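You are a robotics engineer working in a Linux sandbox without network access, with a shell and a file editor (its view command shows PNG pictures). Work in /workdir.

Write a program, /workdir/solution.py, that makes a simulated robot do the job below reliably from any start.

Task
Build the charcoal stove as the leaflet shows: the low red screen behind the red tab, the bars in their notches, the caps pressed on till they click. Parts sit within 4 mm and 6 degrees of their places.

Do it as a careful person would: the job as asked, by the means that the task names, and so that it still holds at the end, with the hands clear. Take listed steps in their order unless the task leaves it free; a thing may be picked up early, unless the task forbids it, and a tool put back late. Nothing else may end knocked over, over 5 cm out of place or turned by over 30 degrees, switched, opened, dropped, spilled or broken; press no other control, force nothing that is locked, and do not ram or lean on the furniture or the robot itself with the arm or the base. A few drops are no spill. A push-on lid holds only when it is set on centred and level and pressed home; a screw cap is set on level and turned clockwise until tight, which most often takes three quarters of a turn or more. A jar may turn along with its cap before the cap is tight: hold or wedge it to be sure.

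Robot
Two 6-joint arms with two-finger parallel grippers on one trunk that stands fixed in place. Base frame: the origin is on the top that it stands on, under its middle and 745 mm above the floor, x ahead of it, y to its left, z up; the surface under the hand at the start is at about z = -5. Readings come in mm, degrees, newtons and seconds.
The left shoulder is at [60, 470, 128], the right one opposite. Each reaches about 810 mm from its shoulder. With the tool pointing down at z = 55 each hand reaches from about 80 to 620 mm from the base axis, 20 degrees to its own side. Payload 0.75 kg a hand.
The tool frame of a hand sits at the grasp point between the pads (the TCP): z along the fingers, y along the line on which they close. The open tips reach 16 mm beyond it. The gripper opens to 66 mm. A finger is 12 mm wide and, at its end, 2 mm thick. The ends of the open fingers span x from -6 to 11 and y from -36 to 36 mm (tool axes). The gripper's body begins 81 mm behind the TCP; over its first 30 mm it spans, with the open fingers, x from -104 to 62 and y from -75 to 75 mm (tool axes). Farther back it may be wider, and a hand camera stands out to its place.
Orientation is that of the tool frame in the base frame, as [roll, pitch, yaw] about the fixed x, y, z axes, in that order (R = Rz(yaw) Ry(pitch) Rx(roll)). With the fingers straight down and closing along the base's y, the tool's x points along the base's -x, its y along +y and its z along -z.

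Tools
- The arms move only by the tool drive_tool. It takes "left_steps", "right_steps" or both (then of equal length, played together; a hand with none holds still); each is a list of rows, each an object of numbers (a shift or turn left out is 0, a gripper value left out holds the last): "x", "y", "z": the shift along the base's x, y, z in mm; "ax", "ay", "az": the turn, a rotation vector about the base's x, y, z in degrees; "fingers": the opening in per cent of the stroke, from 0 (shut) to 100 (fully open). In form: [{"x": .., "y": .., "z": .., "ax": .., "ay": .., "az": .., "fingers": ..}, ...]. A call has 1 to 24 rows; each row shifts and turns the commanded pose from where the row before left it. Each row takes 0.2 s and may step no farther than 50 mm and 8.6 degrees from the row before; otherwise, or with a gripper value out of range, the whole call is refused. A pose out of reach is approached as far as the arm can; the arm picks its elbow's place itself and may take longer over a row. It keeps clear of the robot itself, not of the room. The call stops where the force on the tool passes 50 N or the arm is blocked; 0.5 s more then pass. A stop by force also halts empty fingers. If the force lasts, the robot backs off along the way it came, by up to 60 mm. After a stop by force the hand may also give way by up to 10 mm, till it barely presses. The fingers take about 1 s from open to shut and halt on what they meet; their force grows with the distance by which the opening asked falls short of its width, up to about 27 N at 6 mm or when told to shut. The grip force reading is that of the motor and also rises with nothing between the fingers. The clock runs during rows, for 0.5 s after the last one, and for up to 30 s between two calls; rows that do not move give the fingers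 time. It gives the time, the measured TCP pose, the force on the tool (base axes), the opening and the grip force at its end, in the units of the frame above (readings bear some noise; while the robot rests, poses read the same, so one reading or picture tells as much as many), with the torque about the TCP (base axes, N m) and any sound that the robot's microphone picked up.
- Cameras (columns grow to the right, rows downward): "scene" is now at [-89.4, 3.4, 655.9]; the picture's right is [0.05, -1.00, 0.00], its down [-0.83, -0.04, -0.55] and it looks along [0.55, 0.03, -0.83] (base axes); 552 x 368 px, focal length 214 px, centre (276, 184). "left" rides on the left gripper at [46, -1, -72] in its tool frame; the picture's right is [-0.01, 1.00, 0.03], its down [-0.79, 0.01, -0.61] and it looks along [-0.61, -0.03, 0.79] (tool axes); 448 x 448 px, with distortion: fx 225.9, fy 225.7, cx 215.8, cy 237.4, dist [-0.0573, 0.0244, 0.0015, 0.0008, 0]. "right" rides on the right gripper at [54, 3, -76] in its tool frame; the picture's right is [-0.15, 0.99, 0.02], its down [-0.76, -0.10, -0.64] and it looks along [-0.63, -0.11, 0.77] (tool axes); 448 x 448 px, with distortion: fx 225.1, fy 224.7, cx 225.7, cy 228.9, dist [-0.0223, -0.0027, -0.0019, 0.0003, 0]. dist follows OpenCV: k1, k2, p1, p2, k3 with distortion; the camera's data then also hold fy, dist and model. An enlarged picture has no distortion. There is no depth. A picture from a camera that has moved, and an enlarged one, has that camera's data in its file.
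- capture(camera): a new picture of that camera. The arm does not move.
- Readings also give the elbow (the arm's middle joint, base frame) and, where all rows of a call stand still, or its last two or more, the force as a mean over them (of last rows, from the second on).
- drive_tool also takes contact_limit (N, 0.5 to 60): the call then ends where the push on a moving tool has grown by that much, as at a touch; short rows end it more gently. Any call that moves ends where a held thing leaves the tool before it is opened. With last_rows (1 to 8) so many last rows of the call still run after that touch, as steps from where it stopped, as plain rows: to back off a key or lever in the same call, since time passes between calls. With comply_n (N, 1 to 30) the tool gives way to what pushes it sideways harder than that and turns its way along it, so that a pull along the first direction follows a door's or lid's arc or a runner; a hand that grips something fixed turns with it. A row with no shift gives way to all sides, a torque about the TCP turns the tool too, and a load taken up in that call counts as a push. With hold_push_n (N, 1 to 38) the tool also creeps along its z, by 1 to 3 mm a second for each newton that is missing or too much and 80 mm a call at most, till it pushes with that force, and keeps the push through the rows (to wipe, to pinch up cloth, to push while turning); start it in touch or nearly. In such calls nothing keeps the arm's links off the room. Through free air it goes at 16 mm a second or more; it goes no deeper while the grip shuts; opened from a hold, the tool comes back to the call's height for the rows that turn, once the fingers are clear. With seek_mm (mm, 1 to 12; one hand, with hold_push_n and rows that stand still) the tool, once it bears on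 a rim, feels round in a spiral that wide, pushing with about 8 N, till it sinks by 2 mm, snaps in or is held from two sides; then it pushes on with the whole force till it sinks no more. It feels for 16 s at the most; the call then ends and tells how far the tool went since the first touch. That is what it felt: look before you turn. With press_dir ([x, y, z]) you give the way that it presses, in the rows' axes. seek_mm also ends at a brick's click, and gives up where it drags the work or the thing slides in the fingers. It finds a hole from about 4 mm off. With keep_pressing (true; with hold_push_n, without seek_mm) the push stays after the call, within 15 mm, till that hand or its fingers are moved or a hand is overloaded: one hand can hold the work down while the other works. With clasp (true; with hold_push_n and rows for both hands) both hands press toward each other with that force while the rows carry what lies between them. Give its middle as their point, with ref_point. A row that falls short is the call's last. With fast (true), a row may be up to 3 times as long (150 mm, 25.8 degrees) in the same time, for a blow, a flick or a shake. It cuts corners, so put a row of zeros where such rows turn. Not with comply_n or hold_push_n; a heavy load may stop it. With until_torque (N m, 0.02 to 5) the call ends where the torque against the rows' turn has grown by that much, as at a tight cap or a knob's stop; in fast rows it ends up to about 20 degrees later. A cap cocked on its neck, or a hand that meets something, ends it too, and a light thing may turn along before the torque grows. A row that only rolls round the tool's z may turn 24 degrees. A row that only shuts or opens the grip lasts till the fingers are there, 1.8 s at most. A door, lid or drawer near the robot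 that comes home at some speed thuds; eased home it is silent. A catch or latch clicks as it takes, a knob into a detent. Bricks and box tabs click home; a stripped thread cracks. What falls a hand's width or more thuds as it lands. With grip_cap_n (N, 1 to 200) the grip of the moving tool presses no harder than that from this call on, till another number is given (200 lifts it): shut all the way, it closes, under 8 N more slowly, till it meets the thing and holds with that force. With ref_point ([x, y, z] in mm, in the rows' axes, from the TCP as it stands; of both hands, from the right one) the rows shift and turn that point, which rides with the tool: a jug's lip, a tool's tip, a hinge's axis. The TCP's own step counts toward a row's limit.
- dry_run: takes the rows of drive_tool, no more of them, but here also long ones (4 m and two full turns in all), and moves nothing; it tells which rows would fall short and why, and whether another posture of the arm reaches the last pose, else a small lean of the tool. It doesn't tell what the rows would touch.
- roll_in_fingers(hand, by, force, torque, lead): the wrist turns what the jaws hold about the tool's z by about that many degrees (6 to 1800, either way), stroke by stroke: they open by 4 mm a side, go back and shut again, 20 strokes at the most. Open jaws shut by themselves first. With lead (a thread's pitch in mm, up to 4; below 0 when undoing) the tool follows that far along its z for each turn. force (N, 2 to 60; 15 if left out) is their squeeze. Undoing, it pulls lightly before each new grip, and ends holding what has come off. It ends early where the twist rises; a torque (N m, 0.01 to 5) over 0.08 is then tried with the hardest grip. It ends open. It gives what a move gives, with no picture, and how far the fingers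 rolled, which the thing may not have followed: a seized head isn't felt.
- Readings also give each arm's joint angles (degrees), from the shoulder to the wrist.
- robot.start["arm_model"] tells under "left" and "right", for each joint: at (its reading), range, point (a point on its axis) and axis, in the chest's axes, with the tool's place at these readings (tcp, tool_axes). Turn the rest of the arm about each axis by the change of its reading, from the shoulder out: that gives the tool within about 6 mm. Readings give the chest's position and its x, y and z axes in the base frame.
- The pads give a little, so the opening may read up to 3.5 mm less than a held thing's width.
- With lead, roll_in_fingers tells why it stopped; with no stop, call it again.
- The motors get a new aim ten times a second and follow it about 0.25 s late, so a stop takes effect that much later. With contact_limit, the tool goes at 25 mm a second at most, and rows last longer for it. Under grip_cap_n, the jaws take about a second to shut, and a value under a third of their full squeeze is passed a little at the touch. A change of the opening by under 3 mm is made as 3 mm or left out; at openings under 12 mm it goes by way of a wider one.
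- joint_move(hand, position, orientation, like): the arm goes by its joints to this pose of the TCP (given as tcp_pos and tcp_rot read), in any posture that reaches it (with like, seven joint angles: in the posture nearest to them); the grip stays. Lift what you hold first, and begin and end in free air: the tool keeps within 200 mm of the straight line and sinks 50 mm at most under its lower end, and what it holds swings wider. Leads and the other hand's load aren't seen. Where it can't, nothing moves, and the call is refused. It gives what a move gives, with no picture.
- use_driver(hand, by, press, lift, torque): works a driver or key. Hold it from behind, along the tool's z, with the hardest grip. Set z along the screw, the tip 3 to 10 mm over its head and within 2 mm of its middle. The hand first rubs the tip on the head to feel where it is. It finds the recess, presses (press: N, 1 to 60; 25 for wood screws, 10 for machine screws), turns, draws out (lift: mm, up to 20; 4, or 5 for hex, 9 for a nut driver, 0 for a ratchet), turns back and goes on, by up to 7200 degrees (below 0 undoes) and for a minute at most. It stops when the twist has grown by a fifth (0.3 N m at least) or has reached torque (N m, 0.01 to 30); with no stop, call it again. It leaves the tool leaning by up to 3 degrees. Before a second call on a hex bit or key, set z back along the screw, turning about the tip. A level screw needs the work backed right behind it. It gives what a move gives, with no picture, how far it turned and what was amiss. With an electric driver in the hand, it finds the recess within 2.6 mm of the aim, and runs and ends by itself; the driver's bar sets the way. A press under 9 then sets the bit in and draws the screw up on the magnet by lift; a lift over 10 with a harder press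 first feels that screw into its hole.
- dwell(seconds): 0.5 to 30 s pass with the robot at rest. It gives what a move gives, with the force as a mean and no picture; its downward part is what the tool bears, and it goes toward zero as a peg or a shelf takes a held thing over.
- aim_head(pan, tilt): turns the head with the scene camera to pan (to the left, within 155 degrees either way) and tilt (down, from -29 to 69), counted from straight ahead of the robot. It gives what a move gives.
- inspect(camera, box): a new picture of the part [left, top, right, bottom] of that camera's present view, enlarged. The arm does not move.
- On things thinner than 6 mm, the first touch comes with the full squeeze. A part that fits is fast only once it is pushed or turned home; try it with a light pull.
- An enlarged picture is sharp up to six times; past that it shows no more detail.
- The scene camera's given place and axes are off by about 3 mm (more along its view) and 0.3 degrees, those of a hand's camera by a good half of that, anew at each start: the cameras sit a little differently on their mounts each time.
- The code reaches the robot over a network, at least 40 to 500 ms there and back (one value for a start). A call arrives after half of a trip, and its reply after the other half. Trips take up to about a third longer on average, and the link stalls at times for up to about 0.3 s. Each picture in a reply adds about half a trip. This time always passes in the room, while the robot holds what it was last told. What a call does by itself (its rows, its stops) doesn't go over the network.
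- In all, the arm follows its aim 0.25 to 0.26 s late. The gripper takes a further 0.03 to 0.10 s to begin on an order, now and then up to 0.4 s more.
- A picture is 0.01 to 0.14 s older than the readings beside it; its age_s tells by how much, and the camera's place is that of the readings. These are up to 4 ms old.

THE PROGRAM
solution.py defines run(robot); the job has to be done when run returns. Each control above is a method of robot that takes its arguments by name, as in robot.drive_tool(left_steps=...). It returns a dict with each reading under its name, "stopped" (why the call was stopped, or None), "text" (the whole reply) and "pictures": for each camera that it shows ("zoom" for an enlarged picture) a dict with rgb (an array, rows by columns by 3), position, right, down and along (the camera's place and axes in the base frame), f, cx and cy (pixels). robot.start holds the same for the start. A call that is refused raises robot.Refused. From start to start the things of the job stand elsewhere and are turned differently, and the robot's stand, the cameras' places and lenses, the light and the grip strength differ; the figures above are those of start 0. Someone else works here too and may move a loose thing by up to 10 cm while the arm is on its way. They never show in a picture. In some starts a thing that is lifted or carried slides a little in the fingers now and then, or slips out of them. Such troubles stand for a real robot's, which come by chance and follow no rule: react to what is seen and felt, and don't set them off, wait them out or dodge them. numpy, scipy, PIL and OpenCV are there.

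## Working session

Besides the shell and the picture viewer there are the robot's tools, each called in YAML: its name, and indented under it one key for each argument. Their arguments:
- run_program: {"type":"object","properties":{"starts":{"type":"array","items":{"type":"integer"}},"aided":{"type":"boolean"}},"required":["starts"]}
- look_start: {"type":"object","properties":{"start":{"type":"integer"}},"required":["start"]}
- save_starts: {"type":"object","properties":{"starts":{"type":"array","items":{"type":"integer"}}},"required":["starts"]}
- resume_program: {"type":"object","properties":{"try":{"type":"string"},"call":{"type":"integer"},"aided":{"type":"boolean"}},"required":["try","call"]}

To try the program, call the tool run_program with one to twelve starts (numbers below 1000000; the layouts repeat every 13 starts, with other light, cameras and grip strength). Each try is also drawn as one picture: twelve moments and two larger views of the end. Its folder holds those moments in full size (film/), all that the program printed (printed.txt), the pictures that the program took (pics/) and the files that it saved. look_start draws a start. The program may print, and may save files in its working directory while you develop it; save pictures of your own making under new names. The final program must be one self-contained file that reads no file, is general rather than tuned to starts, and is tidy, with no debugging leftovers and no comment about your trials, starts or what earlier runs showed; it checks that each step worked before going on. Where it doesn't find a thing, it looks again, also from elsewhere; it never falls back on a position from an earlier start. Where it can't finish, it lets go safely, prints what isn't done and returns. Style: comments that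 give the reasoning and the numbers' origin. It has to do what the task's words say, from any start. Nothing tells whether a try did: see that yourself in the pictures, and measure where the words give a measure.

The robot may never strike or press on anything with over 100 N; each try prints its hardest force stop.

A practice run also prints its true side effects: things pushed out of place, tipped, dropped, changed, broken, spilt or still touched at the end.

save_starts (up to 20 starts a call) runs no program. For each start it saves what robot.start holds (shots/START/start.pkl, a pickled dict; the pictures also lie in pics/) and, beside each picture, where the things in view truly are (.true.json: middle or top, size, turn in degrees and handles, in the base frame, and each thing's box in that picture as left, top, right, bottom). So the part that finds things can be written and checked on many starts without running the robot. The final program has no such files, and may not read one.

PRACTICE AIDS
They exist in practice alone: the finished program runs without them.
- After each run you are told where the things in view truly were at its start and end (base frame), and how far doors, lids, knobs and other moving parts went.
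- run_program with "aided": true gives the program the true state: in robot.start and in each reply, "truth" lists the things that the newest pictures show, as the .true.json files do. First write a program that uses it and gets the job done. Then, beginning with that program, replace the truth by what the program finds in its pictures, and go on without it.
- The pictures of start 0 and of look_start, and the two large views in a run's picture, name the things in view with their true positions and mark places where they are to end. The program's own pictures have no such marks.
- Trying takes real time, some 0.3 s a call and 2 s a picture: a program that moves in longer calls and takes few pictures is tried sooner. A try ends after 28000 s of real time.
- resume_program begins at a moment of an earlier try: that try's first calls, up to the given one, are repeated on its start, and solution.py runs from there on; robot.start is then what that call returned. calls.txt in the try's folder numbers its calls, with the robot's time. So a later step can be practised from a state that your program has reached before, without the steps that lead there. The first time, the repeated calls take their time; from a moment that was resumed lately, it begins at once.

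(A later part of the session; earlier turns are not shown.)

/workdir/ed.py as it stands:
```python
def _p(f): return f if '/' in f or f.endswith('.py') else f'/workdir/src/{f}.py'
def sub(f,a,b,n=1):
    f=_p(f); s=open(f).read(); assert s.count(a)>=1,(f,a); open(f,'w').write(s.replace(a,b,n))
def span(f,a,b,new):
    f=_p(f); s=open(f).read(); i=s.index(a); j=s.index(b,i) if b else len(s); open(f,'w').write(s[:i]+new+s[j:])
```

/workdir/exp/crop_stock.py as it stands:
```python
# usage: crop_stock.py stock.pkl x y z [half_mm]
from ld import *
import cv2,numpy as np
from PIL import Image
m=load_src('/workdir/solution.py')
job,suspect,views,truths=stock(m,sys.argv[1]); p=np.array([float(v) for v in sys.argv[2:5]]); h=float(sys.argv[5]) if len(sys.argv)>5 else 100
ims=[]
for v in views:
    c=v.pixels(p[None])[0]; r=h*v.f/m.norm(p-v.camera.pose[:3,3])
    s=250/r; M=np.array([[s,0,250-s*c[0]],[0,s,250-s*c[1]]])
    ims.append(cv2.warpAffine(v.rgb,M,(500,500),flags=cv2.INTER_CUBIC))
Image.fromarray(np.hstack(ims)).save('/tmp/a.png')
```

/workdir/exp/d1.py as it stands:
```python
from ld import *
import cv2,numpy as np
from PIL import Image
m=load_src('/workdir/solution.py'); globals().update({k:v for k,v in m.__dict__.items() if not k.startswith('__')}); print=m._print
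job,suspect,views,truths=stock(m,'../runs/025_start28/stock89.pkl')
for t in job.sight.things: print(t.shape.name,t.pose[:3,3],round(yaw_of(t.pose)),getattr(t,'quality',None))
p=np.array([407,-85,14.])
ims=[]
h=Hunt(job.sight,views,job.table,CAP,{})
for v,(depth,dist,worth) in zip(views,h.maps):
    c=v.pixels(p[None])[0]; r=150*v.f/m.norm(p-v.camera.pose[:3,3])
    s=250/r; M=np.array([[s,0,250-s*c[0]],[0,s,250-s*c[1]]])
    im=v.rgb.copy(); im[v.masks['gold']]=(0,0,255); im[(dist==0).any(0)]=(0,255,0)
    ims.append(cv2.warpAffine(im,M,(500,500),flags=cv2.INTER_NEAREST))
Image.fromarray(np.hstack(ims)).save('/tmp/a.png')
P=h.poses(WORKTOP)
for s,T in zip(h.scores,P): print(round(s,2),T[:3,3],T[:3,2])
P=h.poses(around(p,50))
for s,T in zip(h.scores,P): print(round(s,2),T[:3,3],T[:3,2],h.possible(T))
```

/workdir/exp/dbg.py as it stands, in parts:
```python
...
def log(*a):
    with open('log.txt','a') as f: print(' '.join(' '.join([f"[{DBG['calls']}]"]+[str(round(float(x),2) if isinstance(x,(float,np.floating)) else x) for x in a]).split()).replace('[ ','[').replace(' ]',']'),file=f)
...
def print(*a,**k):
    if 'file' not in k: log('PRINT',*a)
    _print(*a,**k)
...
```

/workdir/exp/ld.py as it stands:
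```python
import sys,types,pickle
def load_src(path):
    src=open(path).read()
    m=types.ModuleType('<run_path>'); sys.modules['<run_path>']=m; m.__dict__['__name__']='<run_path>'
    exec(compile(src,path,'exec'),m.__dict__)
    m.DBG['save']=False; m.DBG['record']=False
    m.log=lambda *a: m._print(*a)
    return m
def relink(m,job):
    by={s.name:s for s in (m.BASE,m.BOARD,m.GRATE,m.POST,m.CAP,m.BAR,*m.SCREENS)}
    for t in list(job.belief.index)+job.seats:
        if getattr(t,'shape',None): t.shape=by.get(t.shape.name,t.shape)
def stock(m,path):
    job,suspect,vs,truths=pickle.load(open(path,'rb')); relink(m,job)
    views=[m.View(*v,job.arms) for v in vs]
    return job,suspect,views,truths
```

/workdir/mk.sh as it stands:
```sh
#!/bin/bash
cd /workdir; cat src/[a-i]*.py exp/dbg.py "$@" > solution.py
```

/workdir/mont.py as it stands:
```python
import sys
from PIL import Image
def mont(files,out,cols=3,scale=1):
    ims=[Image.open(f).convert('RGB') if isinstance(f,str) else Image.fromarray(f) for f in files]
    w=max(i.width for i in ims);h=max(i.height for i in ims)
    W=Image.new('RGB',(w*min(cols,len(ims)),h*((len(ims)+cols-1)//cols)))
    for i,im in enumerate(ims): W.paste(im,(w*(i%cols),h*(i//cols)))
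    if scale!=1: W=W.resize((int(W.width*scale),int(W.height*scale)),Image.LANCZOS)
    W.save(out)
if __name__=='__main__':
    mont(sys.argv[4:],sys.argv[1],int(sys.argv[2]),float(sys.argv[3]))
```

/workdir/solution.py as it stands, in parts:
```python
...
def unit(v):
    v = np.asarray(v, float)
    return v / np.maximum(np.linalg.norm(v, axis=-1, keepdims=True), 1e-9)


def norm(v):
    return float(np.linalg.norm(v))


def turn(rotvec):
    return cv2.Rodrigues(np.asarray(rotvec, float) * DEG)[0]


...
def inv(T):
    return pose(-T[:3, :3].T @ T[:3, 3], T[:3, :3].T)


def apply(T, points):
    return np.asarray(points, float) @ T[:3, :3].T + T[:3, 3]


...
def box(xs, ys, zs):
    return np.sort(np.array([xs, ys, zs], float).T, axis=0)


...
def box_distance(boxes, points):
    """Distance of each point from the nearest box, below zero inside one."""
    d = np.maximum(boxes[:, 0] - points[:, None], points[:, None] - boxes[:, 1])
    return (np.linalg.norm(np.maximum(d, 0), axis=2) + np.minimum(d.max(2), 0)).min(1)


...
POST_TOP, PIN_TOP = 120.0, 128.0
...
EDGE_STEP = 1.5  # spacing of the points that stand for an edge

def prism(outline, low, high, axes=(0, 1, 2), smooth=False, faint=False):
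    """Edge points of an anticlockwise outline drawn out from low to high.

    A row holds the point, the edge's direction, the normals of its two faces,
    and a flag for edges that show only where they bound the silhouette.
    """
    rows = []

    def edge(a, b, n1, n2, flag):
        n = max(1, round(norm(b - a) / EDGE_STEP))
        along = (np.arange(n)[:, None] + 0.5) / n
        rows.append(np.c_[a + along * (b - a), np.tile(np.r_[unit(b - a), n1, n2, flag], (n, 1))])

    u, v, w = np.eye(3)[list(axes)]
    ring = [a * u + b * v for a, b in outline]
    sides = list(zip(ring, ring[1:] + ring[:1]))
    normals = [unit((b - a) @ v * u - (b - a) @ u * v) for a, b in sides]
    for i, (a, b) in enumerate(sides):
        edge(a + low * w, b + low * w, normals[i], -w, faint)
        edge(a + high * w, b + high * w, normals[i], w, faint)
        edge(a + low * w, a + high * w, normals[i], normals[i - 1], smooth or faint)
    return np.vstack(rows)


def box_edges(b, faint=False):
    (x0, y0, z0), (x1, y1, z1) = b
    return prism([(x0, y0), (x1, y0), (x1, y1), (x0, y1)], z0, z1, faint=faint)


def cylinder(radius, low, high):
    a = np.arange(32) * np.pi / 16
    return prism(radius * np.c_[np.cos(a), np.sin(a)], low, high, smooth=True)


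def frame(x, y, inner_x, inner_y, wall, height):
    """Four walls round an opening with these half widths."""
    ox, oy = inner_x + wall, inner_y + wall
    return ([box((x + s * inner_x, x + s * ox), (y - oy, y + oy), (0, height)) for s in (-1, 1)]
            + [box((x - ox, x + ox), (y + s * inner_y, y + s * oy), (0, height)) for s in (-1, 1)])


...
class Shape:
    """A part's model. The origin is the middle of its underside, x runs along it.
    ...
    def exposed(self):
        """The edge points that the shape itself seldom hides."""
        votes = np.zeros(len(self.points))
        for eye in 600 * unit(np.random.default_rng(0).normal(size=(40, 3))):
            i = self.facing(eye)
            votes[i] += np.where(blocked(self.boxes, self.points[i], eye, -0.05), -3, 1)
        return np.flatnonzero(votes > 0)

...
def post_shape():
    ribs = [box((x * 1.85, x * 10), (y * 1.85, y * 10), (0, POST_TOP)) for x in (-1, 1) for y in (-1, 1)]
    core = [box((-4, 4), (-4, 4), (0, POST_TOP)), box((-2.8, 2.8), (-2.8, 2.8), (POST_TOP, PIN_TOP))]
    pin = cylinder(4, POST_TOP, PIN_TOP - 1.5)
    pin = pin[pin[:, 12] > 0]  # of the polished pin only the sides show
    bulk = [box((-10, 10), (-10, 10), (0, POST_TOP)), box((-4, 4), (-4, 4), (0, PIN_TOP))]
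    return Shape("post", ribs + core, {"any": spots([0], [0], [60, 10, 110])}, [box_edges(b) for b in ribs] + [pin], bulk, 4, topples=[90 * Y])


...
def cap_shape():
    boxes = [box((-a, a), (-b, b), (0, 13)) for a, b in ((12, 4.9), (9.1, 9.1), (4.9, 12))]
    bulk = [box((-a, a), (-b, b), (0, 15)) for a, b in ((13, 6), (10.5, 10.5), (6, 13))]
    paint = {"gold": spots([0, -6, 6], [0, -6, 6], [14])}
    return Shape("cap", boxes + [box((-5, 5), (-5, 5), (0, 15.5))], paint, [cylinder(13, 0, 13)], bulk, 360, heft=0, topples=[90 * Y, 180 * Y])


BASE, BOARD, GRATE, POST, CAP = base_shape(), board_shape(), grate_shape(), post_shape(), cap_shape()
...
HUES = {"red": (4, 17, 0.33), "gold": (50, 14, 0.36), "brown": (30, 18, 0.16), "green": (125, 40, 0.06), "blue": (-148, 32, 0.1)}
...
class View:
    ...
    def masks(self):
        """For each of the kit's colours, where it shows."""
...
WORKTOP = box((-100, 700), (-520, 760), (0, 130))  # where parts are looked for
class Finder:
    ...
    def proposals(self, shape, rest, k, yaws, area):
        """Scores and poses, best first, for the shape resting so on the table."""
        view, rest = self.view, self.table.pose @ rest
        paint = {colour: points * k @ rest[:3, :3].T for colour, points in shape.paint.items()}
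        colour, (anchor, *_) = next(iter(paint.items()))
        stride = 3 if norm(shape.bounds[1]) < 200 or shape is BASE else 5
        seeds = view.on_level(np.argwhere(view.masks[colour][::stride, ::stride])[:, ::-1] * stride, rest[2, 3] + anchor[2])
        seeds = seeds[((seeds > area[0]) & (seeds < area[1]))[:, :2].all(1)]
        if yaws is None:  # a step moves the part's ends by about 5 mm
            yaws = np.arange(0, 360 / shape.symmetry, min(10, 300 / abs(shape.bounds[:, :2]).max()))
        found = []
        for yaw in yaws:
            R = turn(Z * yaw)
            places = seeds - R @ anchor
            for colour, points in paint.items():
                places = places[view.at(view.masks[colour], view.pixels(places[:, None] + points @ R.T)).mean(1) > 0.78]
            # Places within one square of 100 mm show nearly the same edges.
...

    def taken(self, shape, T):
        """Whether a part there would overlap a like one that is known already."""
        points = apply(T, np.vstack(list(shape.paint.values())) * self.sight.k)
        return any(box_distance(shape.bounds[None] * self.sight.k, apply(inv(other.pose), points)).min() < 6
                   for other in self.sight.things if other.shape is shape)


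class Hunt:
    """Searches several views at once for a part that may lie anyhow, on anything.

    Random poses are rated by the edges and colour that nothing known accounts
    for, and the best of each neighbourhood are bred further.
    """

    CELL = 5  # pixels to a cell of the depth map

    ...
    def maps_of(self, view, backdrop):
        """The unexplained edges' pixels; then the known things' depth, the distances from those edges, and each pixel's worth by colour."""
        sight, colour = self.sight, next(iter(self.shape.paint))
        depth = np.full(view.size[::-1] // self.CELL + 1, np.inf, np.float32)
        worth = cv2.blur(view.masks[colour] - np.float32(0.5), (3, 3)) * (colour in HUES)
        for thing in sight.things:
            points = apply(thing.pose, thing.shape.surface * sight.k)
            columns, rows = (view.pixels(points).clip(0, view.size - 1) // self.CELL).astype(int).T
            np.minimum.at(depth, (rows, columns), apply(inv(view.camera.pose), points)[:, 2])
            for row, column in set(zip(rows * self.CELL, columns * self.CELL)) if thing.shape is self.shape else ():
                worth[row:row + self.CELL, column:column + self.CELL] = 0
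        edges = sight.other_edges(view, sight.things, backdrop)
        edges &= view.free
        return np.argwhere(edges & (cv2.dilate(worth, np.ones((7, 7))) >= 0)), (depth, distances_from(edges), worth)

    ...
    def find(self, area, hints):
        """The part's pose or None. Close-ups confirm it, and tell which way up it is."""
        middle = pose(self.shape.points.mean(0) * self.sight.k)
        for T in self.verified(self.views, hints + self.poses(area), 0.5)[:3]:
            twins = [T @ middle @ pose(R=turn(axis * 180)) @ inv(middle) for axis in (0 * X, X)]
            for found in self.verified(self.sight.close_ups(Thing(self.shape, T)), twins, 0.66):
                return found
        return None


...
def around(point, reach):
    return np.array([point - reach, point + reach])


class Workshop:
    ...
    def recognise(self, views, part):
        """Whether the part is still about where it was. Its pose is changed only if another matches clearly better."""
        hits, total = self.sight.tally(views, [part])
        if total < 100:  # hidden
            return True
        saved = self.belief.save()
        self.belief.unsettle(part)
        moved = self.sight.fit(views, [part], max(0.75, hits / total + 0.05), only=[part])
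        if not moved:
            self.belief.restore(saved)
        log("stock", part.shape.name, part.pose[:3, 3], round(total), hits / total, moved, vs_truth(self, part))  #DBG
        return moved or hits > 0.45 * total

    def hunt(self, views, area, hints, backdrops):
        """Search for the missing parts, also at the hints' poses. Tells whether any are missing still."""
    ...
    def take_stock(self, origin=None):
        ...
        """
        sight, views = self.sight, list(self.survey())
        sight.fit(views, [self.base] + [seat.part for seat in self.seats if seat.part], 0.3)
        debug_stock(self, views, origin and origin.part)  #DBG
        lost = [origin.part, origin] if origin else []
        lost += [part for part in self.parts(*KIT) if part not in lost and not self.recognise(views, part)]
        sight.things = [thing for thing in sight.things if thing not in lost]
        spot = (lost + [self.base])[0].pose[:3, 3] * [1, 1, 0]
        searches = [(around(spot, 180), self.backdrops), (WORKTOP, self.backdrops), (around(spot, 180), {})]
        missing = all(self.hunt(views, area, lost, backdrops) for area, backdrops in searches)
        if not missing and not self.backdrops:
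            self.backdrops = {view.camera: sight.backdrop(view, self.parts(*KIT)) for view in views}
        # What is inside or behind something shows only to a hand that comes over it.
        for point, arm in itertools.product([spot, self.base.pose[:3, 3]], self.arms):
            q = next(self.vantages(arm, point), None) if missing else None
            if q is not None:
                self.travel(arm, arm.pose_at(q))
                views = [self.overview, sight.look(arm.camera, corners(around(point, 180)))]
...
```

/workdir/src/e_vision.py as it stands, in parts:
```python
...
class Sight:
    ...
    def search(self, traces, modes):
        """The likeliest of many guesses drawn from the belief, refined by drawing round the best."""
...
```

View /tmp/a.png

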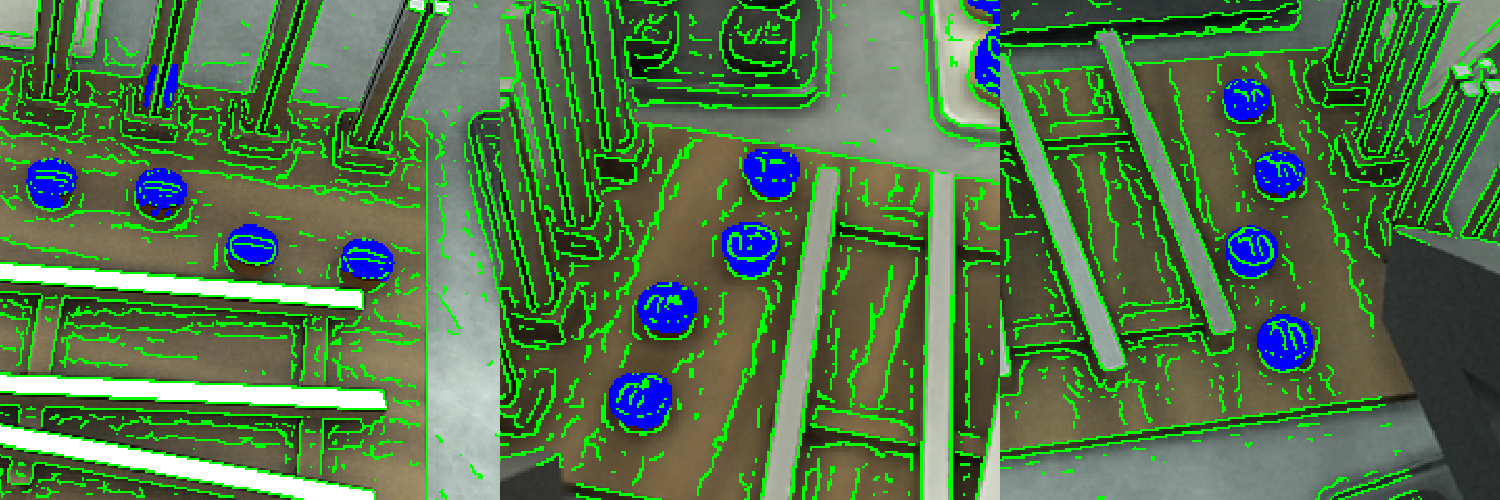

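```bash
cd /workdir/runs; for s in 29 31 33 34 36; do echo == $s; grep -B7 "hunted" 025_start$s/log.txt | grep -A1 "fit#" | grep -v "^--" | grep "candidate\|FAIL" | cut -c1-110 | head -12; grep "hunted" 025_start$s/log.txt | cut -c1-150 | head -6; done
```

```text
== 29
[579] candidate bar [346.8 -181.3 19.5] [-1. -0. -0.1] 3069 0.91
[579] candidate bar [346.8 -181.3 19.5] [1. 0. 0.1] 3070 0.91
[615] candidate bar [345.8 -182.7 19.6] [-0.1 -0. 1.] 3120 0.93
[615] candidate bar [345.8 -182.7 19.6] [0.1 0. -1.] 3119 0.93
[751] candidate cap [183.9 1.4 2.2] [-0. -0. 1.] 890 0.95
[751] candidate cap [183.9 1.4 2.2] [0. 0. -1.] 889 0.95
[934] candidate cap [328.9 -46.1 8.] [0.3 1. 0.1] 514 0.87
[934] candidate cap [328.9 -45.8 7.9] [-0.3 -1. -0.1] 457 0.87
[970] candidate cap [329.3 -44.1 7.4] [0.2 1. 0.1] 503 0.82
[970] candidate cap [329.2 -44.3 7.4] [-0.2 -1. -0.1] 528 0.83
[579] hunted bar [347.1 -181.2 13.4] [-0.1 -0. 1.] est-true [-3.2 -0.3 0.5] yaw -0.1 tilt 3.1/0
[615] hunted bar [346.1 -182.6 13.5] [-0.1 -0. 1.] est-true [-3.2 0.3 0.6] yaw -0.4 tilt 3.4/0
[751] hunted cap [183.9 1.4 -5.2] [-0. -0. 1.] est-true [-3.1 0.4 0.4] yaw 29.5 tilt 0.0/0
[934] hunted cap [327.1 -52.5 7.5] [0.3 1. 0.1] est-true [-2.8 -0.1 1.1] yaw 31.5 tilt 85.9/85
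[970] hunted cap [330.5 -37.8 7.8] [-0.2 -1. -0.1] est-true [-3. -3.3 0.3] yaw 28.9 tilt 93.8/85
== 31
[761] candidate cap [403.5 -167.3 20.3] [1. -0.2 -0.1] 775 0.78
[761] candidate cap [403.5 -167.4 20.3] [-1. 0.2 0.1] 740 0.79
[1606] candidate cap [160.2 -10.2 7.1] [-0. -0. 1.] 968 0.95
[1606] candidate cap [160.2 -10.2 7.1] [0. 0. -1.] 972 0.95
[761] hunted cap [397.2 -166. 20.9] [1. -0.2 -0.1] est-true [-21.5 -27.5 3.2] yaw -42.0 tilt 95.6/0
[1606] hunted cap [160.3 -10.2 0.6] [-0. -0. 1.] est-true [-265.8 129.8 -8.9] yaw -15.3 tilt 0.5/0
== 33
[534] candidate bar [208.1 -247.1 16.] [-0. 0. 1.] 3055 0.84
[534] candidate bar [208.1 -247.1 16.] [0. -0. -1.] 3056 0.84
[534] hunted bar [208.1 -247.1 9.9] [-0. 0. 1.] est-true [-0.9 2.9 1.] yaw 0.3 tilt 0.1/0
== 34
[661] candidate cap [193.2 35.2 4.6] [-0. -0. 1.] 595 0.98
[661] candidate cap [193.2 35.2 4.5] [0. 0. -1.] 595 0.98
[661] hunted cap [193.2 35.2 -2.8] [-0. -0. 1.] est-true [-186.8 156.2 -12.1] yaw 0.9 tilt 0.0/0
== 36
[648] candidate cap [331.4 -154.3 14.5] [0. -0. 1.] 658 0.89
[648] candidate cap [331.4 -154.3 14.4] [-0. 0. -1.] 658 0.9
[886] candidate cap [424.8 -51.3 15.1] [0. 0. -1.] 590 0.95
[886] candidate cap [424.8 -51.3 15.1] [-0. -0. 1.] 588 0.95
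[648] hunted cap [331.3 -154.3 8.2] [0. -0. 1.] est-true [2.4 -0.3 -1.6] yaw 2.2 tilt 0.4/0
[886] hunted cap [424.8 -51.2 8.9] [-0. -0. 1.] est-true [2.8 -1.3 -1.] yaw 2.5 tilt 0.6/0
```

```bash
cd /workdir/runs; for s in 29 31 33 36; do echo == $s; grep -B4 "STOP" 025_start$s/log.txt | grep -v "fit#" | cut -c1-170 | head -24; done
```

```text
== 29
[548] mv r n=3 [1. 0.1 -20.3] err [0.8 0.4 0.2] [-0. -0.1 0.1] F [1. 1. 5.] w 25.9
[549] grip 11.9 12.29 28.4 [-0.6 -0.1 0.4 -0.2 -0.1 -0.1]
[550] mv rT n=3 [0. 0. 20.] err [-1.1 -1.2 -2.7] [-0.3 0.2 0.2] F [1. -0. -10.] w 11.9
[550] ROUTE 25 3 24
[551] STOP 879.6 stopped in row 4 (right hand): the held thing left the tool; the commanded pose is now the measured one
--
[582] seen [0.9 -0.8 -0.6 -1.6 -0.3 0.] est-true [-2.6 0.7 -0.1] yaw -0.1 tilt 4.7/0
[584] mv r n=3 [0.7 4. -15.1] err [0.2 -0.3 0.2] [0.2 0.2 -0.2] F [0. 1. 4.] w 25.9
[585] mv r n=3 [1.1 4.6 -19.7] err [-1.1 0.6 1.1] [-0.1 -0. 0.2] F [1. 0. 5.] w 25.9
[586] grip 11.9 12.29 28.3 [-1.1 0.8 -0.5 0.1 -0.1 -0.1]
[587] STOP 923.9 stopped in row 4 (right hand): the held thing left the tool; the commanded pose is now the measured one
--
[718] mv r n=3 [-0.2 3.1 -13.] err [-0.4 -0.7 -0.3] [-0.2 0.1 0.2] F [0. -1. 2.] w 42.8
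[719] mv r n=3 [0.4 0.8 -19.7] err [0.1 -0.5 1.4] [-0.1 -0. 0.2] F [2. 1. 4.] w 42.8
[720] grip 25.7 26.61 28.1 [0.2 0.3 -0.4 0.1 -0. -0.2]
[721] mv rT n=3 [0. 0. 18.] err [-1.9 -0.7 -2.5] [-0.3 0.4 0.3] F [-0. 0. -8.] w 25.7
[722] STOP 1121.0 stopped in row 19 (right hand): the held thing left the tool; the commanded pose is now the measured one
--
[902] mv r n=3 [1.3 4.5 -12.] err [0.6 -0.2 0.9] [0.1 -0.1 0.2] F [0. 1. 4.] w 42.8
[903] mv r n=3 [1.4 3.8 -20.4] err [0.6 -1. 0.6] [0. -0.1 0.1] F [2. 1. 4.] w 42.8
[904] grip 25.4 26.61 28.6 [0.1 -0.2 -0.1 0.1 -0.2 -0.1]
[905] mv rT n=3 [0. -0. 18.] err [-0.5 -0.4 -3.2] [-0.3 0.3 -0.1] F [0. -1. -8.] w 25.4
[906] STOP 1397.4 stopped in row 10 (right hand): the held thing left the tool; the commanded pose is now the measured one
== 31
[720] mv r n=3 [2. 0.8 -14.3] err [-0.9 -1.3 -0.1] [0.1 0.1 -0.1] F [1. 1. 4.] w 41.8
[721] mv r n=3 [0.9 1.3 -19.9] err [-0.8 -0.9 -1.] [-0. 0.3 0.] F [-1. 0. 4.] w 41.8
[722] grip 24.5 25.93 33.0 [0.8 -0.2 1.6 0.1 -0. -0.2]
[723] mv rT n=3 [0. 0. 18.] err [-0.4 -0. -2.] [-0.1 0.1 0.2] F [2. 1. -7.] w 24.5
[724] STOP 1250.1 stopped in row 8 (right hand): the held thing left the tool; the commanded pose is now the measured one
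--
[1574] mv r n=3 [3.2 -3.9 -23.6] err [-1. 1. 1.] [0.2 0.5 0.1] F [1. 1. 4.] w 42.0
[1575] mv r n=4 [0. -2.7 -20.9] err [-0.7 -0.8 -0.2] [0.1 0.4 -0.1] F [-0. 0. 4.] w 42.0
[1576] grip 24.7 25.93 32.8 [0.8 0.5 0.6 -0.3 -0.2 0.]
[1577] mv rT n=2 [0. 0. 16.] err [-0.1 -0.2 -1.3] [-0. -0.1 0.] F [0. 1. -7.] w 24.7
[1578] STOP 2540.9 stopped in row 5 (right hand): the held thing left the tool; the commanded pose is now the measured one
== 33
[502] mv r n=3 [4.7 -10.7 -15.9] err [-1.5 -0.1 -0.9] [-0.2 -0. 0.1] F [-0. 3. 3.] w 25.8
[503] grip 11.9 12.26 21.3 [-0.4 0.8 0.8 0.2 0.2 -0.1]
[504] mv rT n=3 [-0. 0. 18.] err [0.2 0.9 0.4] [0.4 0.1 0.1] F [0. 1. -6.] w 8.5
[504] ROUTE 25 3 31
[505] STOP 918.5 stopped in row 1 (right hand): the held thing left the tool; the commanded pose is now the measured one
== 36
[854] mv r n=3 [2.9 6.1 -12.4] err [-0.6 -2.1 -0.6] [-0.2 0.2 -0.3] F [-6. -6. 2.] w 40.5
[855] mv r n=3 [6.3 7. -17.9] err [-1.3 -0.9 -0.7] [-0.2 0.2 -0.2] F [-6. -7. 1.] w 40.5
[856] grip 24.0 24.84 31.7 [-0.1 0.7 0.1 -0.1 -0.1 -0.3]
[857] mv rT n=3 [-0. -0. 18.] err [0. -0.9 -2.1] [-0.3 0.1 -0.1] F [1. 2. -7.] w 24.0
[858] STOP 1685.4 stopped in row 6 (right hand): the held thing left the tool; the commanded pose is now the measured one
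```

```bash
cd /workdir; cat > exp/slides.py <<'EOF'
import re,glob,sys
import numpy as np
for d in sorted(sum([glob.glob(f'/workdir/runs/{p}_start*') for p in sys.argv[1:]],[])):
    name='';out=[];first=True
    for l in open(d+'/log.txt'):
        if ' plan ' in l: name=l.split('plan ')[1].split(' ->')[0]; first=True
        if ' inhand ' in l:
            v=np.array(re.search(r'inhand \[(.*?)\]',l).group(1).split(),float)
            if abs(v[:3]).max()>3.2 or abs(v[3:]).max()>5: out.append(f"{l.split()[0]}{name.split()[-1]}{'*' if first else ''} {v[0]},{v[2]},{v[4]}")
            first=False
        if 'STOP' in l: out.append(f"{l.split()[0]}DROP {name.split()[-1]}")
    print(d[-10:],' | '.join(out[:14]))
EOF
python3 exp/slides.py 023 024 025
```

```text
023_start0 [306]screen* 3.5,-5.2,-0.6 | [684]DROP cap
023_start2 
023_start5 
24_start14 [102]grate* -0.3,-6.3,-0.6 | [343]screen* 1.7,-3.4,-2.6 | [696]DROP capTraceback (most recent call last):
  File "/workdir/exp/slides.py", line 5, in <module>
    for l in open(d+'/log.txt'):
             ~~~~^^^^^^^^^^^^^^
FileNotFoundError: [Errno 2] No such file or directory: '/workdir/runs/024_start15/log.txt'
```

```bash
cd /workdir; sed -i "s#    for l in open(d+'/log.txt'):#    for l in (open(d+'/log.txt') if glob.glob(d+'/log.txt') else []):#; s/>3.2 or/>2.5 or/" exp/slides.py; python3 exp/slides.py 023 024 025
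```

```text
023_start0 [306]screen* 3.5,-5.2,-0.6 | [684]DROP cap
023_start2 [829]screen 3.0,0.3,-0.1
023_start5 
24_start14 [102]grate* -0.3,-6.3,-0.6 | [343]screen* 1.7,-3.4,-2.6 | [696]DROP cap
24_start15 
24_start16 
24_start17 [463]bar* -0.9,2.8,-0.1 | [513]bar* -1.1,2.8,-0.1
24_start18 
24_start19 
24_start20 [104]grate* -0.1,-6.3,-0.6 | [213]post 2.0,3.4,-0.0 | [290]post* 0.1,3.5,0.3 | [299]post 1.2,2.9,-2.7 | [304]post 1.9,2.8,-6.2 | [309]post -0.2,-4.2,-8.3 | [314]post 2.4,2.0,-5.5 | [319]post -0.7,-2.8,-7.2 | [371]screen* 1.6,-6.7,-0.8 | [445]screen* -3.5,5.1,0.1
24_start21 
24_start22 
24_start23 
24_start24 [486]screen* 0.8,-3.4,-1.1
24_start25 
25_start26 
25_start27 
25_start28 [158]grate* 1.0,-5.0,-1.2 | [256]post 0.0,-3.3,-0.1 | [431]screen* -0.8,-5.4,-0.4 | [469]screen* 1.5,-5.1,-0.8
25_start29 [96]grate* 0.2,-5.8,-0.9 | [171]post* -1.2,-8.3,-0.6 | [339]screen* 1.9,-3.8,-0.5 | [450]bar* 0.3,-2.7,-0.0 | [551]DROP bar | [587]DROP bar | [722]DROP cap | [906]DROP cap
25_start30 [416]screen* -0.0,-8.3,-1.0
25_start31 [225]post* 1.8,-31.1,-8.2 | [249]post* 3.3,-10.3,-8.0 | [724]DROP cap | [1578]DROP cap
25_start32 [512]bar* -1.2,2.7,-0.4
25_start33 [105]grate* 0.2,-3.9,-0.5 | [505]DROP bar
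25_start34 [673]screen* -2.4,-2.6,-0.1 | [911]screen* -0.2,-3.1,-0.3 | [926]screen 3.3,0.3,0.2
25_start35 
25_start36 [402]screen* 0.4,-5.9,-0.1 | [858]DROP cap
25_start37 
```

```bash
cd /workdir
cd runs; grep -n -A16 "^\[934\] hunted" 025_start29/log.txt | cut -c1-170; grep -n -A8 "^\[761\] hunted" 025_start31/log.txt | cut -c1-170;  grep -n -A8 "^\[1606\] hunted" 025_start31/log.txt | cut -c1-170
```

```text
852:[934] hunted cap [327.1 -52.5 7.5] [0.3 1. 0.1] est-true [-2.8 -0.1 1.1] yaw 31.5 tilt 85.9/85
853-[934] plan front right cap -> way station right [327. -52. 8.] 8 [0 0 8] -122 16.4
854-[936] mv r n=23 [58.7 285. -330.8] err [0. 1.2 5.8] [0.2 -0. 0.3] F [-0. -2. 3.] w 66.1
855-[937] fit#202 cap right q=0.96 zz=4.1
856-[937] seen [-0.1 -0.3 0.1 -0.5 -0.9 0.] est-true [-2.6 -0.1 1.3] yaw 35.7 tilt 85.1/85
857-[939] mv r n=4 [0.5 15.5 -26.] err [-3. -2.5 -0.5] [-0.5 0.5 0.3] F [-5. -7. 2.] w 36.0
858-[940] mv r n=4 [3.6 14.8 -15.3] err [2.8 -1.3 5.4] [0.4 -0.3 -0.1] F [-7. -11. 10.] w 35.6
859-[941] mv r n=4 [-2.8 1.3 -5.4] err [2.5 -1. 5.2] [0.5 -0.4 -0.3] F [-8. -13. 13.] w 35.5
860-[942] mv r n=4 [-2.5 1. -5.2] err [2.2 -0.2 5.3] [0.5 -0.4 -0.1] F [-8. -12. 13.] w 35.5
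861-[944] mv r n=4 [-1.7 -28.8 36.3] err [-1.8 1.7 -3.5] [0.1 -0. 0.4] F [7. 8. -5.] w 36.0
862-[944] PRINT Setback: the fingers do not get round the cap
863-[946] mv r n=23 [-60.7 -287.1 326.7] err [3.3 -0.1 -0.] [0.4 -0.1 0.1] F [5. -0. 2.] w 36.0
864-[967] time 1481.5 1783.41 242.06
865-[967] stock post [252.2 5.9 13.1] 1195 0.95 0.0 est-true [-2.7 0.8 0.6] yaw -0.7 tilt 0.1/0
866-[967] stock post [247.5 210.7 13.3] 855 0.94 0.0 est-true [-2.3 -0.2 0.8] yaw -0.5 tilt 0.2/0
867-[967] stock post [457.1 11.2 12.8] 740 0.79 0.0 est-true [-2.6 -0.8 0.3] yaw -0.6 tilt 0.2/0
868-[967] stock post [452. 215.8 12.7] 600 0.81 0.0 est-true [-1.7 -1.1 0.2] yaw -0.5 tilt 0.2/0
683:[761] hunted cap [397.2 -166. 20.9] [1. -0.2 -0.1] est-true [-21.5 -27.5 3.2] yaw -42.0 tilt 95.6/0
684-[761] plan front left cap -> way station right [397. -166. 21.] 4 [0 0 8] -90 9.01
685-[762] mv r n=19 [126.2 203.7 -296.6] err [-1.3 -0.7 -1.3] [0. 0.2 0.1] F [-8. -5. 1.] w 66.0
686-[763] fit#183 cap right q=0.91 zz=0.9
687-[763] seen [0.6 0.2 0.1 -0.4 0.1 -0.] est-true [-21.4 -27.6 3.8] yaw -41.5 tilt 95.4/0
688-[765] mv r n=3 [-0.6 2.5 -20.5] err [-2.5 1.1 0.2] [-0.2 -0. 0.2] F [1. 0. 4.] w 42.0
689-[766] mv r n=3 [0.9 0.5 -20.1] err [0.5 0.1 -0.] [-0.2 -0. 0.2] F [1. 1. 4.] w 42.0
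690-[767] grip 24.7 25.93 33.0 [-0.4 0.3 -0. 0.1 0. -0.2]
691-[768] mv rT n=3 [0. -0. 20.] err [0.4 -0.6 -1.7] [0.1 -0. -0.1] F [1. 1. -7.] w 24.7
1501:[1606] hunted cap [160.3 -10.2 0.6] [-0. -0. 1.] est-true [-265.8 129.8 -8.9] yaw -15.3 tilt 0.5/0
1502-[1606] plan front left cap -> front left cap left [160. -10. 1.] 0 [0 0 8] 0 0.0
1503-[1609] mv l n=31 [-103.8 -388.6 -319.3] err [-5.8 -1.2 0.] [-1.5 0.4 -0.3] F [1. -1. 3.] w 66.0
1504-[1610] fit#417 cap left q=1.00 zz=0.6
1505-[1610] seen [0.5 0.2 0.3 0.2 0. -0.] est-true [-266. 130.3 -8.6] yaw -15.3 tilt 0.3/0
1506-[1612] mv l n=3 [5.9 0.9 -11.8] err [0.2 -1.3 -0.3] [-0.8 0. 0.2] F [-0. -1. 3.] w 42.0
1507-[1613] mv l n=3 [-0. 1.3 -19.7] err [-0.4 -2.7 -0.7] [-0.8 0. 0.2] F [1. -2. 4.] w 42.0
1508-[1614] mv l n=4 [0.4 2.7 0.7] err [0.3 -0. -2.2] [-0.4 0.1 0.2] F [-0. -2. 4.] w 42.0
1509-[1615] mv l n=5 [-0.3 0. 2.2] err [0.3 -1.7 -0.2] [-0.8 -0. 0.] F [-0. -1. 3.] w 42.0
```

```bash
cd /workdir; python3 mont.py /tmp/b.png 3 1.0 runs/025_start29/dbg/202.jpg runs/025_start31/dbg/183.jpg runs/025_start31/dbg/417.jpg; python3 mont.py /tmp/a.png 1 1.0 /tmp/b.png runs/025_start31/dbg/184.jpg runs/025_start31/dbg/416.jpg
```

```text
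(no output)
```

View /tmp/a.png

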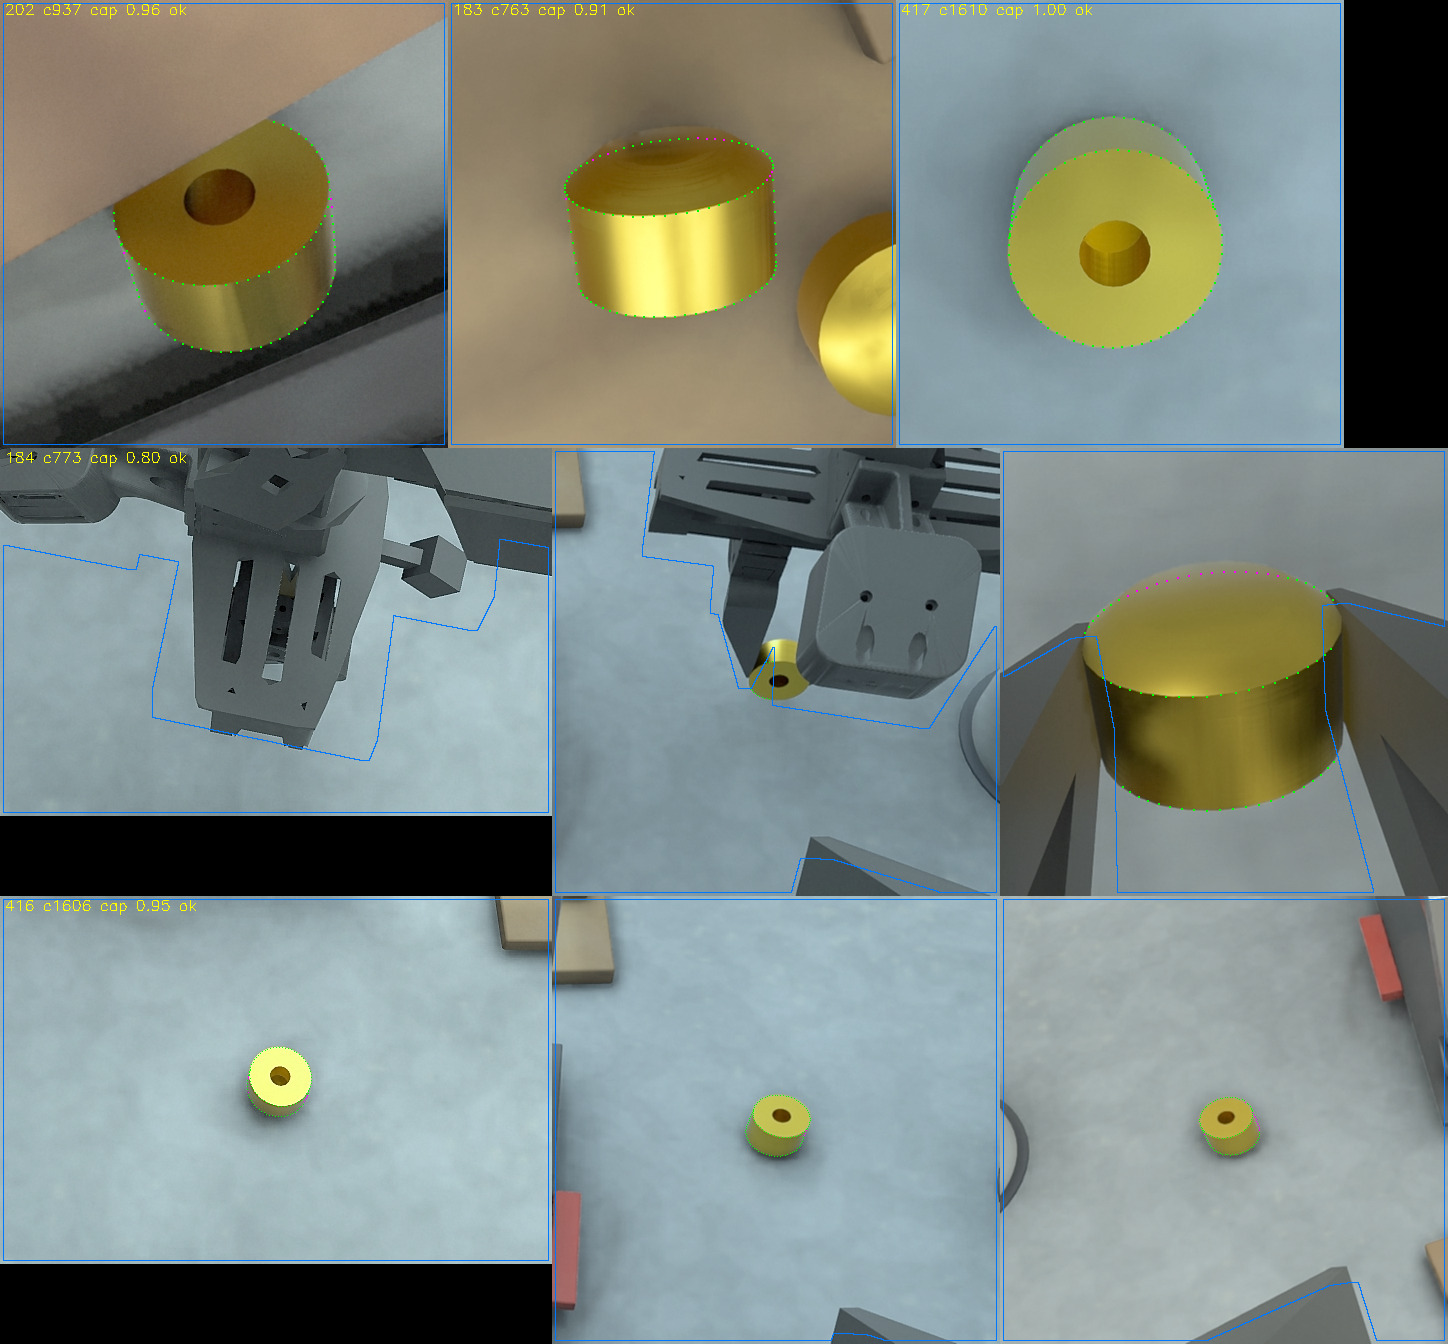

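```bash
cd /workdir/runs/025_start27; grep -n "tall" log.txt | cut -c1-150 | tail -22; ls *.pkl; cd ../../exp; python3 crop_stock.py ../runs/025_start27/$(ls ../runs/025_start27 | grep "stock7" | head -1) 457 105 83 150
```

```text
70:[89] stock tall screen [471.5 455.9 5.1] 1051 0.81 0.0 est-true [-0.1 2.7 -0.9] yaw 0.2 tilt 3.3/3
256:[295] plan back tall screen -> back tall screen left [472. 456. 5.] 16 [0. 0. 73.] 22 1.01
259:[300] fit#66 tall screen left q=0.95 zz=0.1
267:[309] fit#68 tall screen scene+left+right q=0.81 zz=0.8
273:[315] fit#70 tall screen scene+left+right q=0.89 zz=1.9
277:[319] fit#72 tall screen scene+left+right q=0.94 zz=0.8
281:[323] fit#74 tall screen scene+left+right q=0.94 zz=0.5
285:[327] fit#76 tall screen scene+left+right q=0.98 zz=0.1
289:[333] fit#77 tall screen scene+left+right q=0.95 zz=0.6
543:[625] fit#151 base+post+tall screen+notched screen scene+left+right q=0.91 zz=10.0
549:[631] fit#153 base+post+tall screen+notched screen scene+left+right q=0.80 zz=7.5
574:[660] fit#157 base+post+tall screen+notched screen scene+left+right q=0.91 zz=9.5
581:[667] fit#159 base+post+tall screen+notched screen scene+left+right q=0.89 zz=2.6
684:[787] stock tall screen [452.5 106.6 37.3] 770 0.81 0.87 est-true [-3.8 1.5 2.5] yaw 0.2 tilt 0.8/0
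687:[787] PRINT Not done: back tall screen
moves.pkl
record.pkl
state_prep.pkl
stock787.pkl
stock89.pkl
```

View /tmp/a.png

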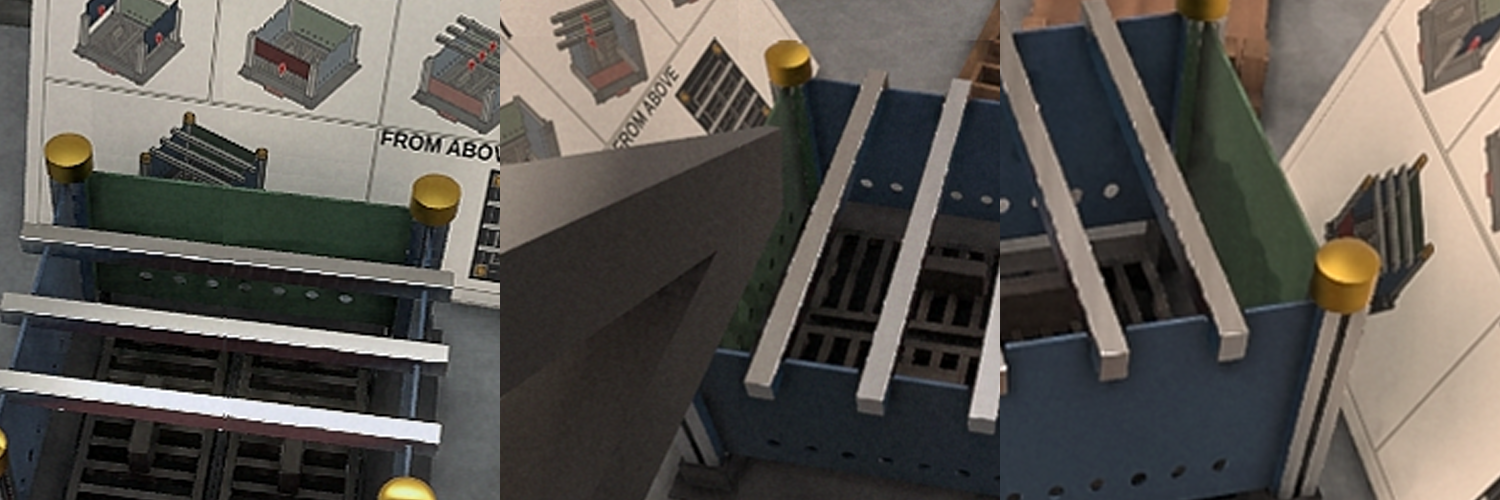

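```bash
cd /workdir && cat > /tmp/e4.py <<'EOF'
from ed import *
span('b_shapes','def prism(','def box_edges(','''def edge(a, b, n1, n2, faint):
    """Points along an edge.

    A row holds the point, the edge's direction, the normals of its two faces,
    and a flag for faint edges, which show only where they bound the silhouette.
    """
    n = max(1, round(norm(b - a) / EDGE_STEP))
    along = (np.arange(n)[:, None] + 0.5) / n
    return np.c_[a + along * (b - a), np.tile(np.r_[unit(b - a), n1, n2, faint], (n, 1))]


def prism(outline, low, high, axes=(0, 1, 2), faint=False):
    """Edge points of an anticlockwise outline drawn out from low to high."""
    u, v, w = np.eye(3)[list(axes)]
    ring, rows = [a * u + b * v for a, b in outline], []
    sides = list(zip(ring, ring[1:] + ring[:1]))
    normals = [unit((b - a) @ v * u - (b - a) @ u * v) for a, b in sides]
    for i, (a, b) in enumerate(sides):
        rows += [edge(a + low * w, b + low * w, normals[i], -w, faint), edge(a + high * w, b + high * w, normals[i], w, faint),
                 edge(a + low * w, a + high * w, normals[i], normals[i - 1], faint)]
    return np.vstack(rows)


def lathe(profile, sharp=0):
    """Edge points of a profile of (radius, height) turned round z, from below. Its first bends are sharp, the rest smooth."""
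    points = np.array([(radius, 0, height) for radius, height in profile], float)
    normals, rows = unit(np.cross(Y, np.diff(points, axis=0))), []
    for step in range(32):
        before, here, after, beyond = (turn(Z * 360 / 32 * (step + s)) for s in (-0.5, 0, 0.5, 1))
        rows += [edge(here @ a, here @ b, before @ n, after @ n, True) for a, b, n in zip(points, points[1:], normals)]
        rows += [edge(here @ p, beyond @ p, after @ normals[i], after @ normals[i + 1], i >= sharp) for i, p in enumerate(points[1:-1])]
    return np.vstack(rows)


''')
span('b_shapes','def cylinder(','def frame(','')
span('b_shapes','    pin = cylinder(','    bulk = [box((-10','    pin = lathe([(4, POST_TOP), (4, PIN_TOP - 1.5)])  # of the polished pin only the sides show\n')
sub('b_shapes','''    return Shape("cap", boxes + [box((-5, 5), (-5, 5), (0, 15.5))], paint, [cylinder(13, 0, 13)], bulk, 360, heft=0, topples=[90 * Y, 180 * Y])''',
'''    edges = lathe([(4, 0), (4.3, 0), (13, 0), (13, 13), (9.7, 14.5), (6.5, 15.4), (3, 15.9)], sharp=3)  # hole, rims, dome
    return Shape("cap", boxes + [box((-5, 5), (-5, 5), (0, 15))], paint, [edges], bulk, 360, heft=0, topples=[90 * Y, 180 * Y])''')
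sub('b_shapes','"""The edge points that the shape itself seldom hides."""','"""The edge points that often show, and that the shape itself seldom hides."""')
sub('b_shapes','votes > 0)','votes > 7)')
sub('h_shop','hits / total + 0.05)','hits / total + 0.12)')
sub('f_find','''        seeds = seeds[((seeds > area[0]) & (seeds < area[1]))[:, :2].all(1)]
        if yaws''','''        seeds = seeds[((seeds > area[0]) & (seeds < area[1]))[:, :2].all(1) & self.untaken(shape, seeds)]
        if yaws''')
span('f_find','    def taken(self','class Hunt','''    def untaken(self, shape, points):
        """Which points are clear of the parts of this shape that are known already."""
        return np.all([box_distance(shape.bounds[None] * self.sight.k, apply(inv(other.pose), points)) > 6
                       for other in self.sight.things if other.shape is shape], axis=0)

    def taken(self, shape, T):
        return not self.untaken(shape, apply(T, np.vstack(list(shape.paint.values())) * self.sight.k)).all()


''')
sub('f_find','''        worth = cv2.blur(view.masks[colour] - np.float32(0.5), (3, 3)) * (colour in HUES)
''','''        # A patch of the right colour that is much larger than the part is something else.
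        mask, wide = np.float32(view.masks[colour]), int(1.7 * np.ptp(self.shape.bounds, axis=0).max())
        worth = (cv2.blur(mask, (3, 3)) - np.maximum(0.5, 1.5 * cv2.blur(mask, (wide, wide)))) * (colour in HUES)
''')
sub('f_find','twins, 0.66)','twins, 0.74 if self.shape is CAP else 0.66)')
sub('h_shop',"searches = [(around(spot, 180), self.backdrops), (WORKTOP, self.backdrops), (around(spot, 180), {})]\n        missing = all(self.hunt(views, area, lost, backdrops) for area, backdrops in searches)",
"missing = all(self.hunt(views, area, lost, backdrops) for backdrops in (self.backdrops, {}) for area in (around(spot, 180), WORKTOP))")
EOF
PYTHONPATH=. python3 /tmp/e4.py && ./mk.sh && cd exp && OMP_NUM_THREADS=1 python3 d1.py | tail -16; cat > d2.py <<'EOF'
from ld import *
m=load_src('/workdir/solution.py')
for s in (m.GRATE,m.POST,m.CAP,m.BAR,*m.SCREENS): print(s.name,len(s.points),len(s.exposed),s.bounds.ravel(),s.points.mean(0))
EOF
python3 d2.py
```

```text
2.19 [407.8 -85.6   6. ] [-0. -0.  1.]
2.19 [407.5 -85.7  19.8] [ 0.  -0.1 -1. ]
1.75 [408.7 -91.7   9.8] [-0.2  0.8  0.5]
1.67 [401.4 -84.7  18. ] [ 0.9 -0.1 -0.5]
1.62 [401.8 -90.9  13.5] [ 0.6  0.8 -0. ]
1.61 [402.9 -79.8  13.1] [ 0.5 -0.8  0.2]
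1.16 [ 297.  -276.     7.6] [-0.1 -0.6  0.8]
1.14 [ 295.7 -292.4   17.7] [ 0.5 -0.3 -0.8]
2.24 [407.3 -85.6  19.9] [ 0.1 -0.  -1. ] True
2.2 [407.7 -85.4   5.5] [-0.1 -0.   1. ] True
1.72 [401.5 -85.   17.9] [ 0.8 -0.1 -0.5] True
1.66 [404.4 -90.6  17.1] [ 0.4  0.7 -0.6] True
1.63 [404.  -79.   12.8] [ 0.4 -0.9  0.1] True
1.6 [402.3 -91.6  14.2] [ 0.6  0.8 -0.1] True
1.49 [414.4 -82.   15.1] [-0.8 -0.5 -0.1] True
0.4 [446.6 -30.   -1.3] [-0.6  0.1  0.8] False
grate 2528 1244 [-77.5 -37.5  12.   77.5  37.5  38. ] [ 0.   0.  16.1]
post 1232 407 [-10.  -10.    0.   10.   10.  125.7] [-0.   0.  66.6]
cap 692 128 [-13.  -13.    0.   13.   13.   15.8] [-0.  -0.   9.4]
bar 676 676 [-115.   -6.    0.  115.    6.   12.] [0. 0. 6.]
tall screen 764 764 [-95.2  -1.    0.   95.2   1.   95. ] [-0.   0.  47.7]
notched screen 840 840 [-95.2  -1.    0.   95.2   1.   95. ] [-0.   0.  50.8]
low screen 644 644 [-95.2  -1.    0.   95.2   1.   50. ] [-0.   0.  25.1]
```

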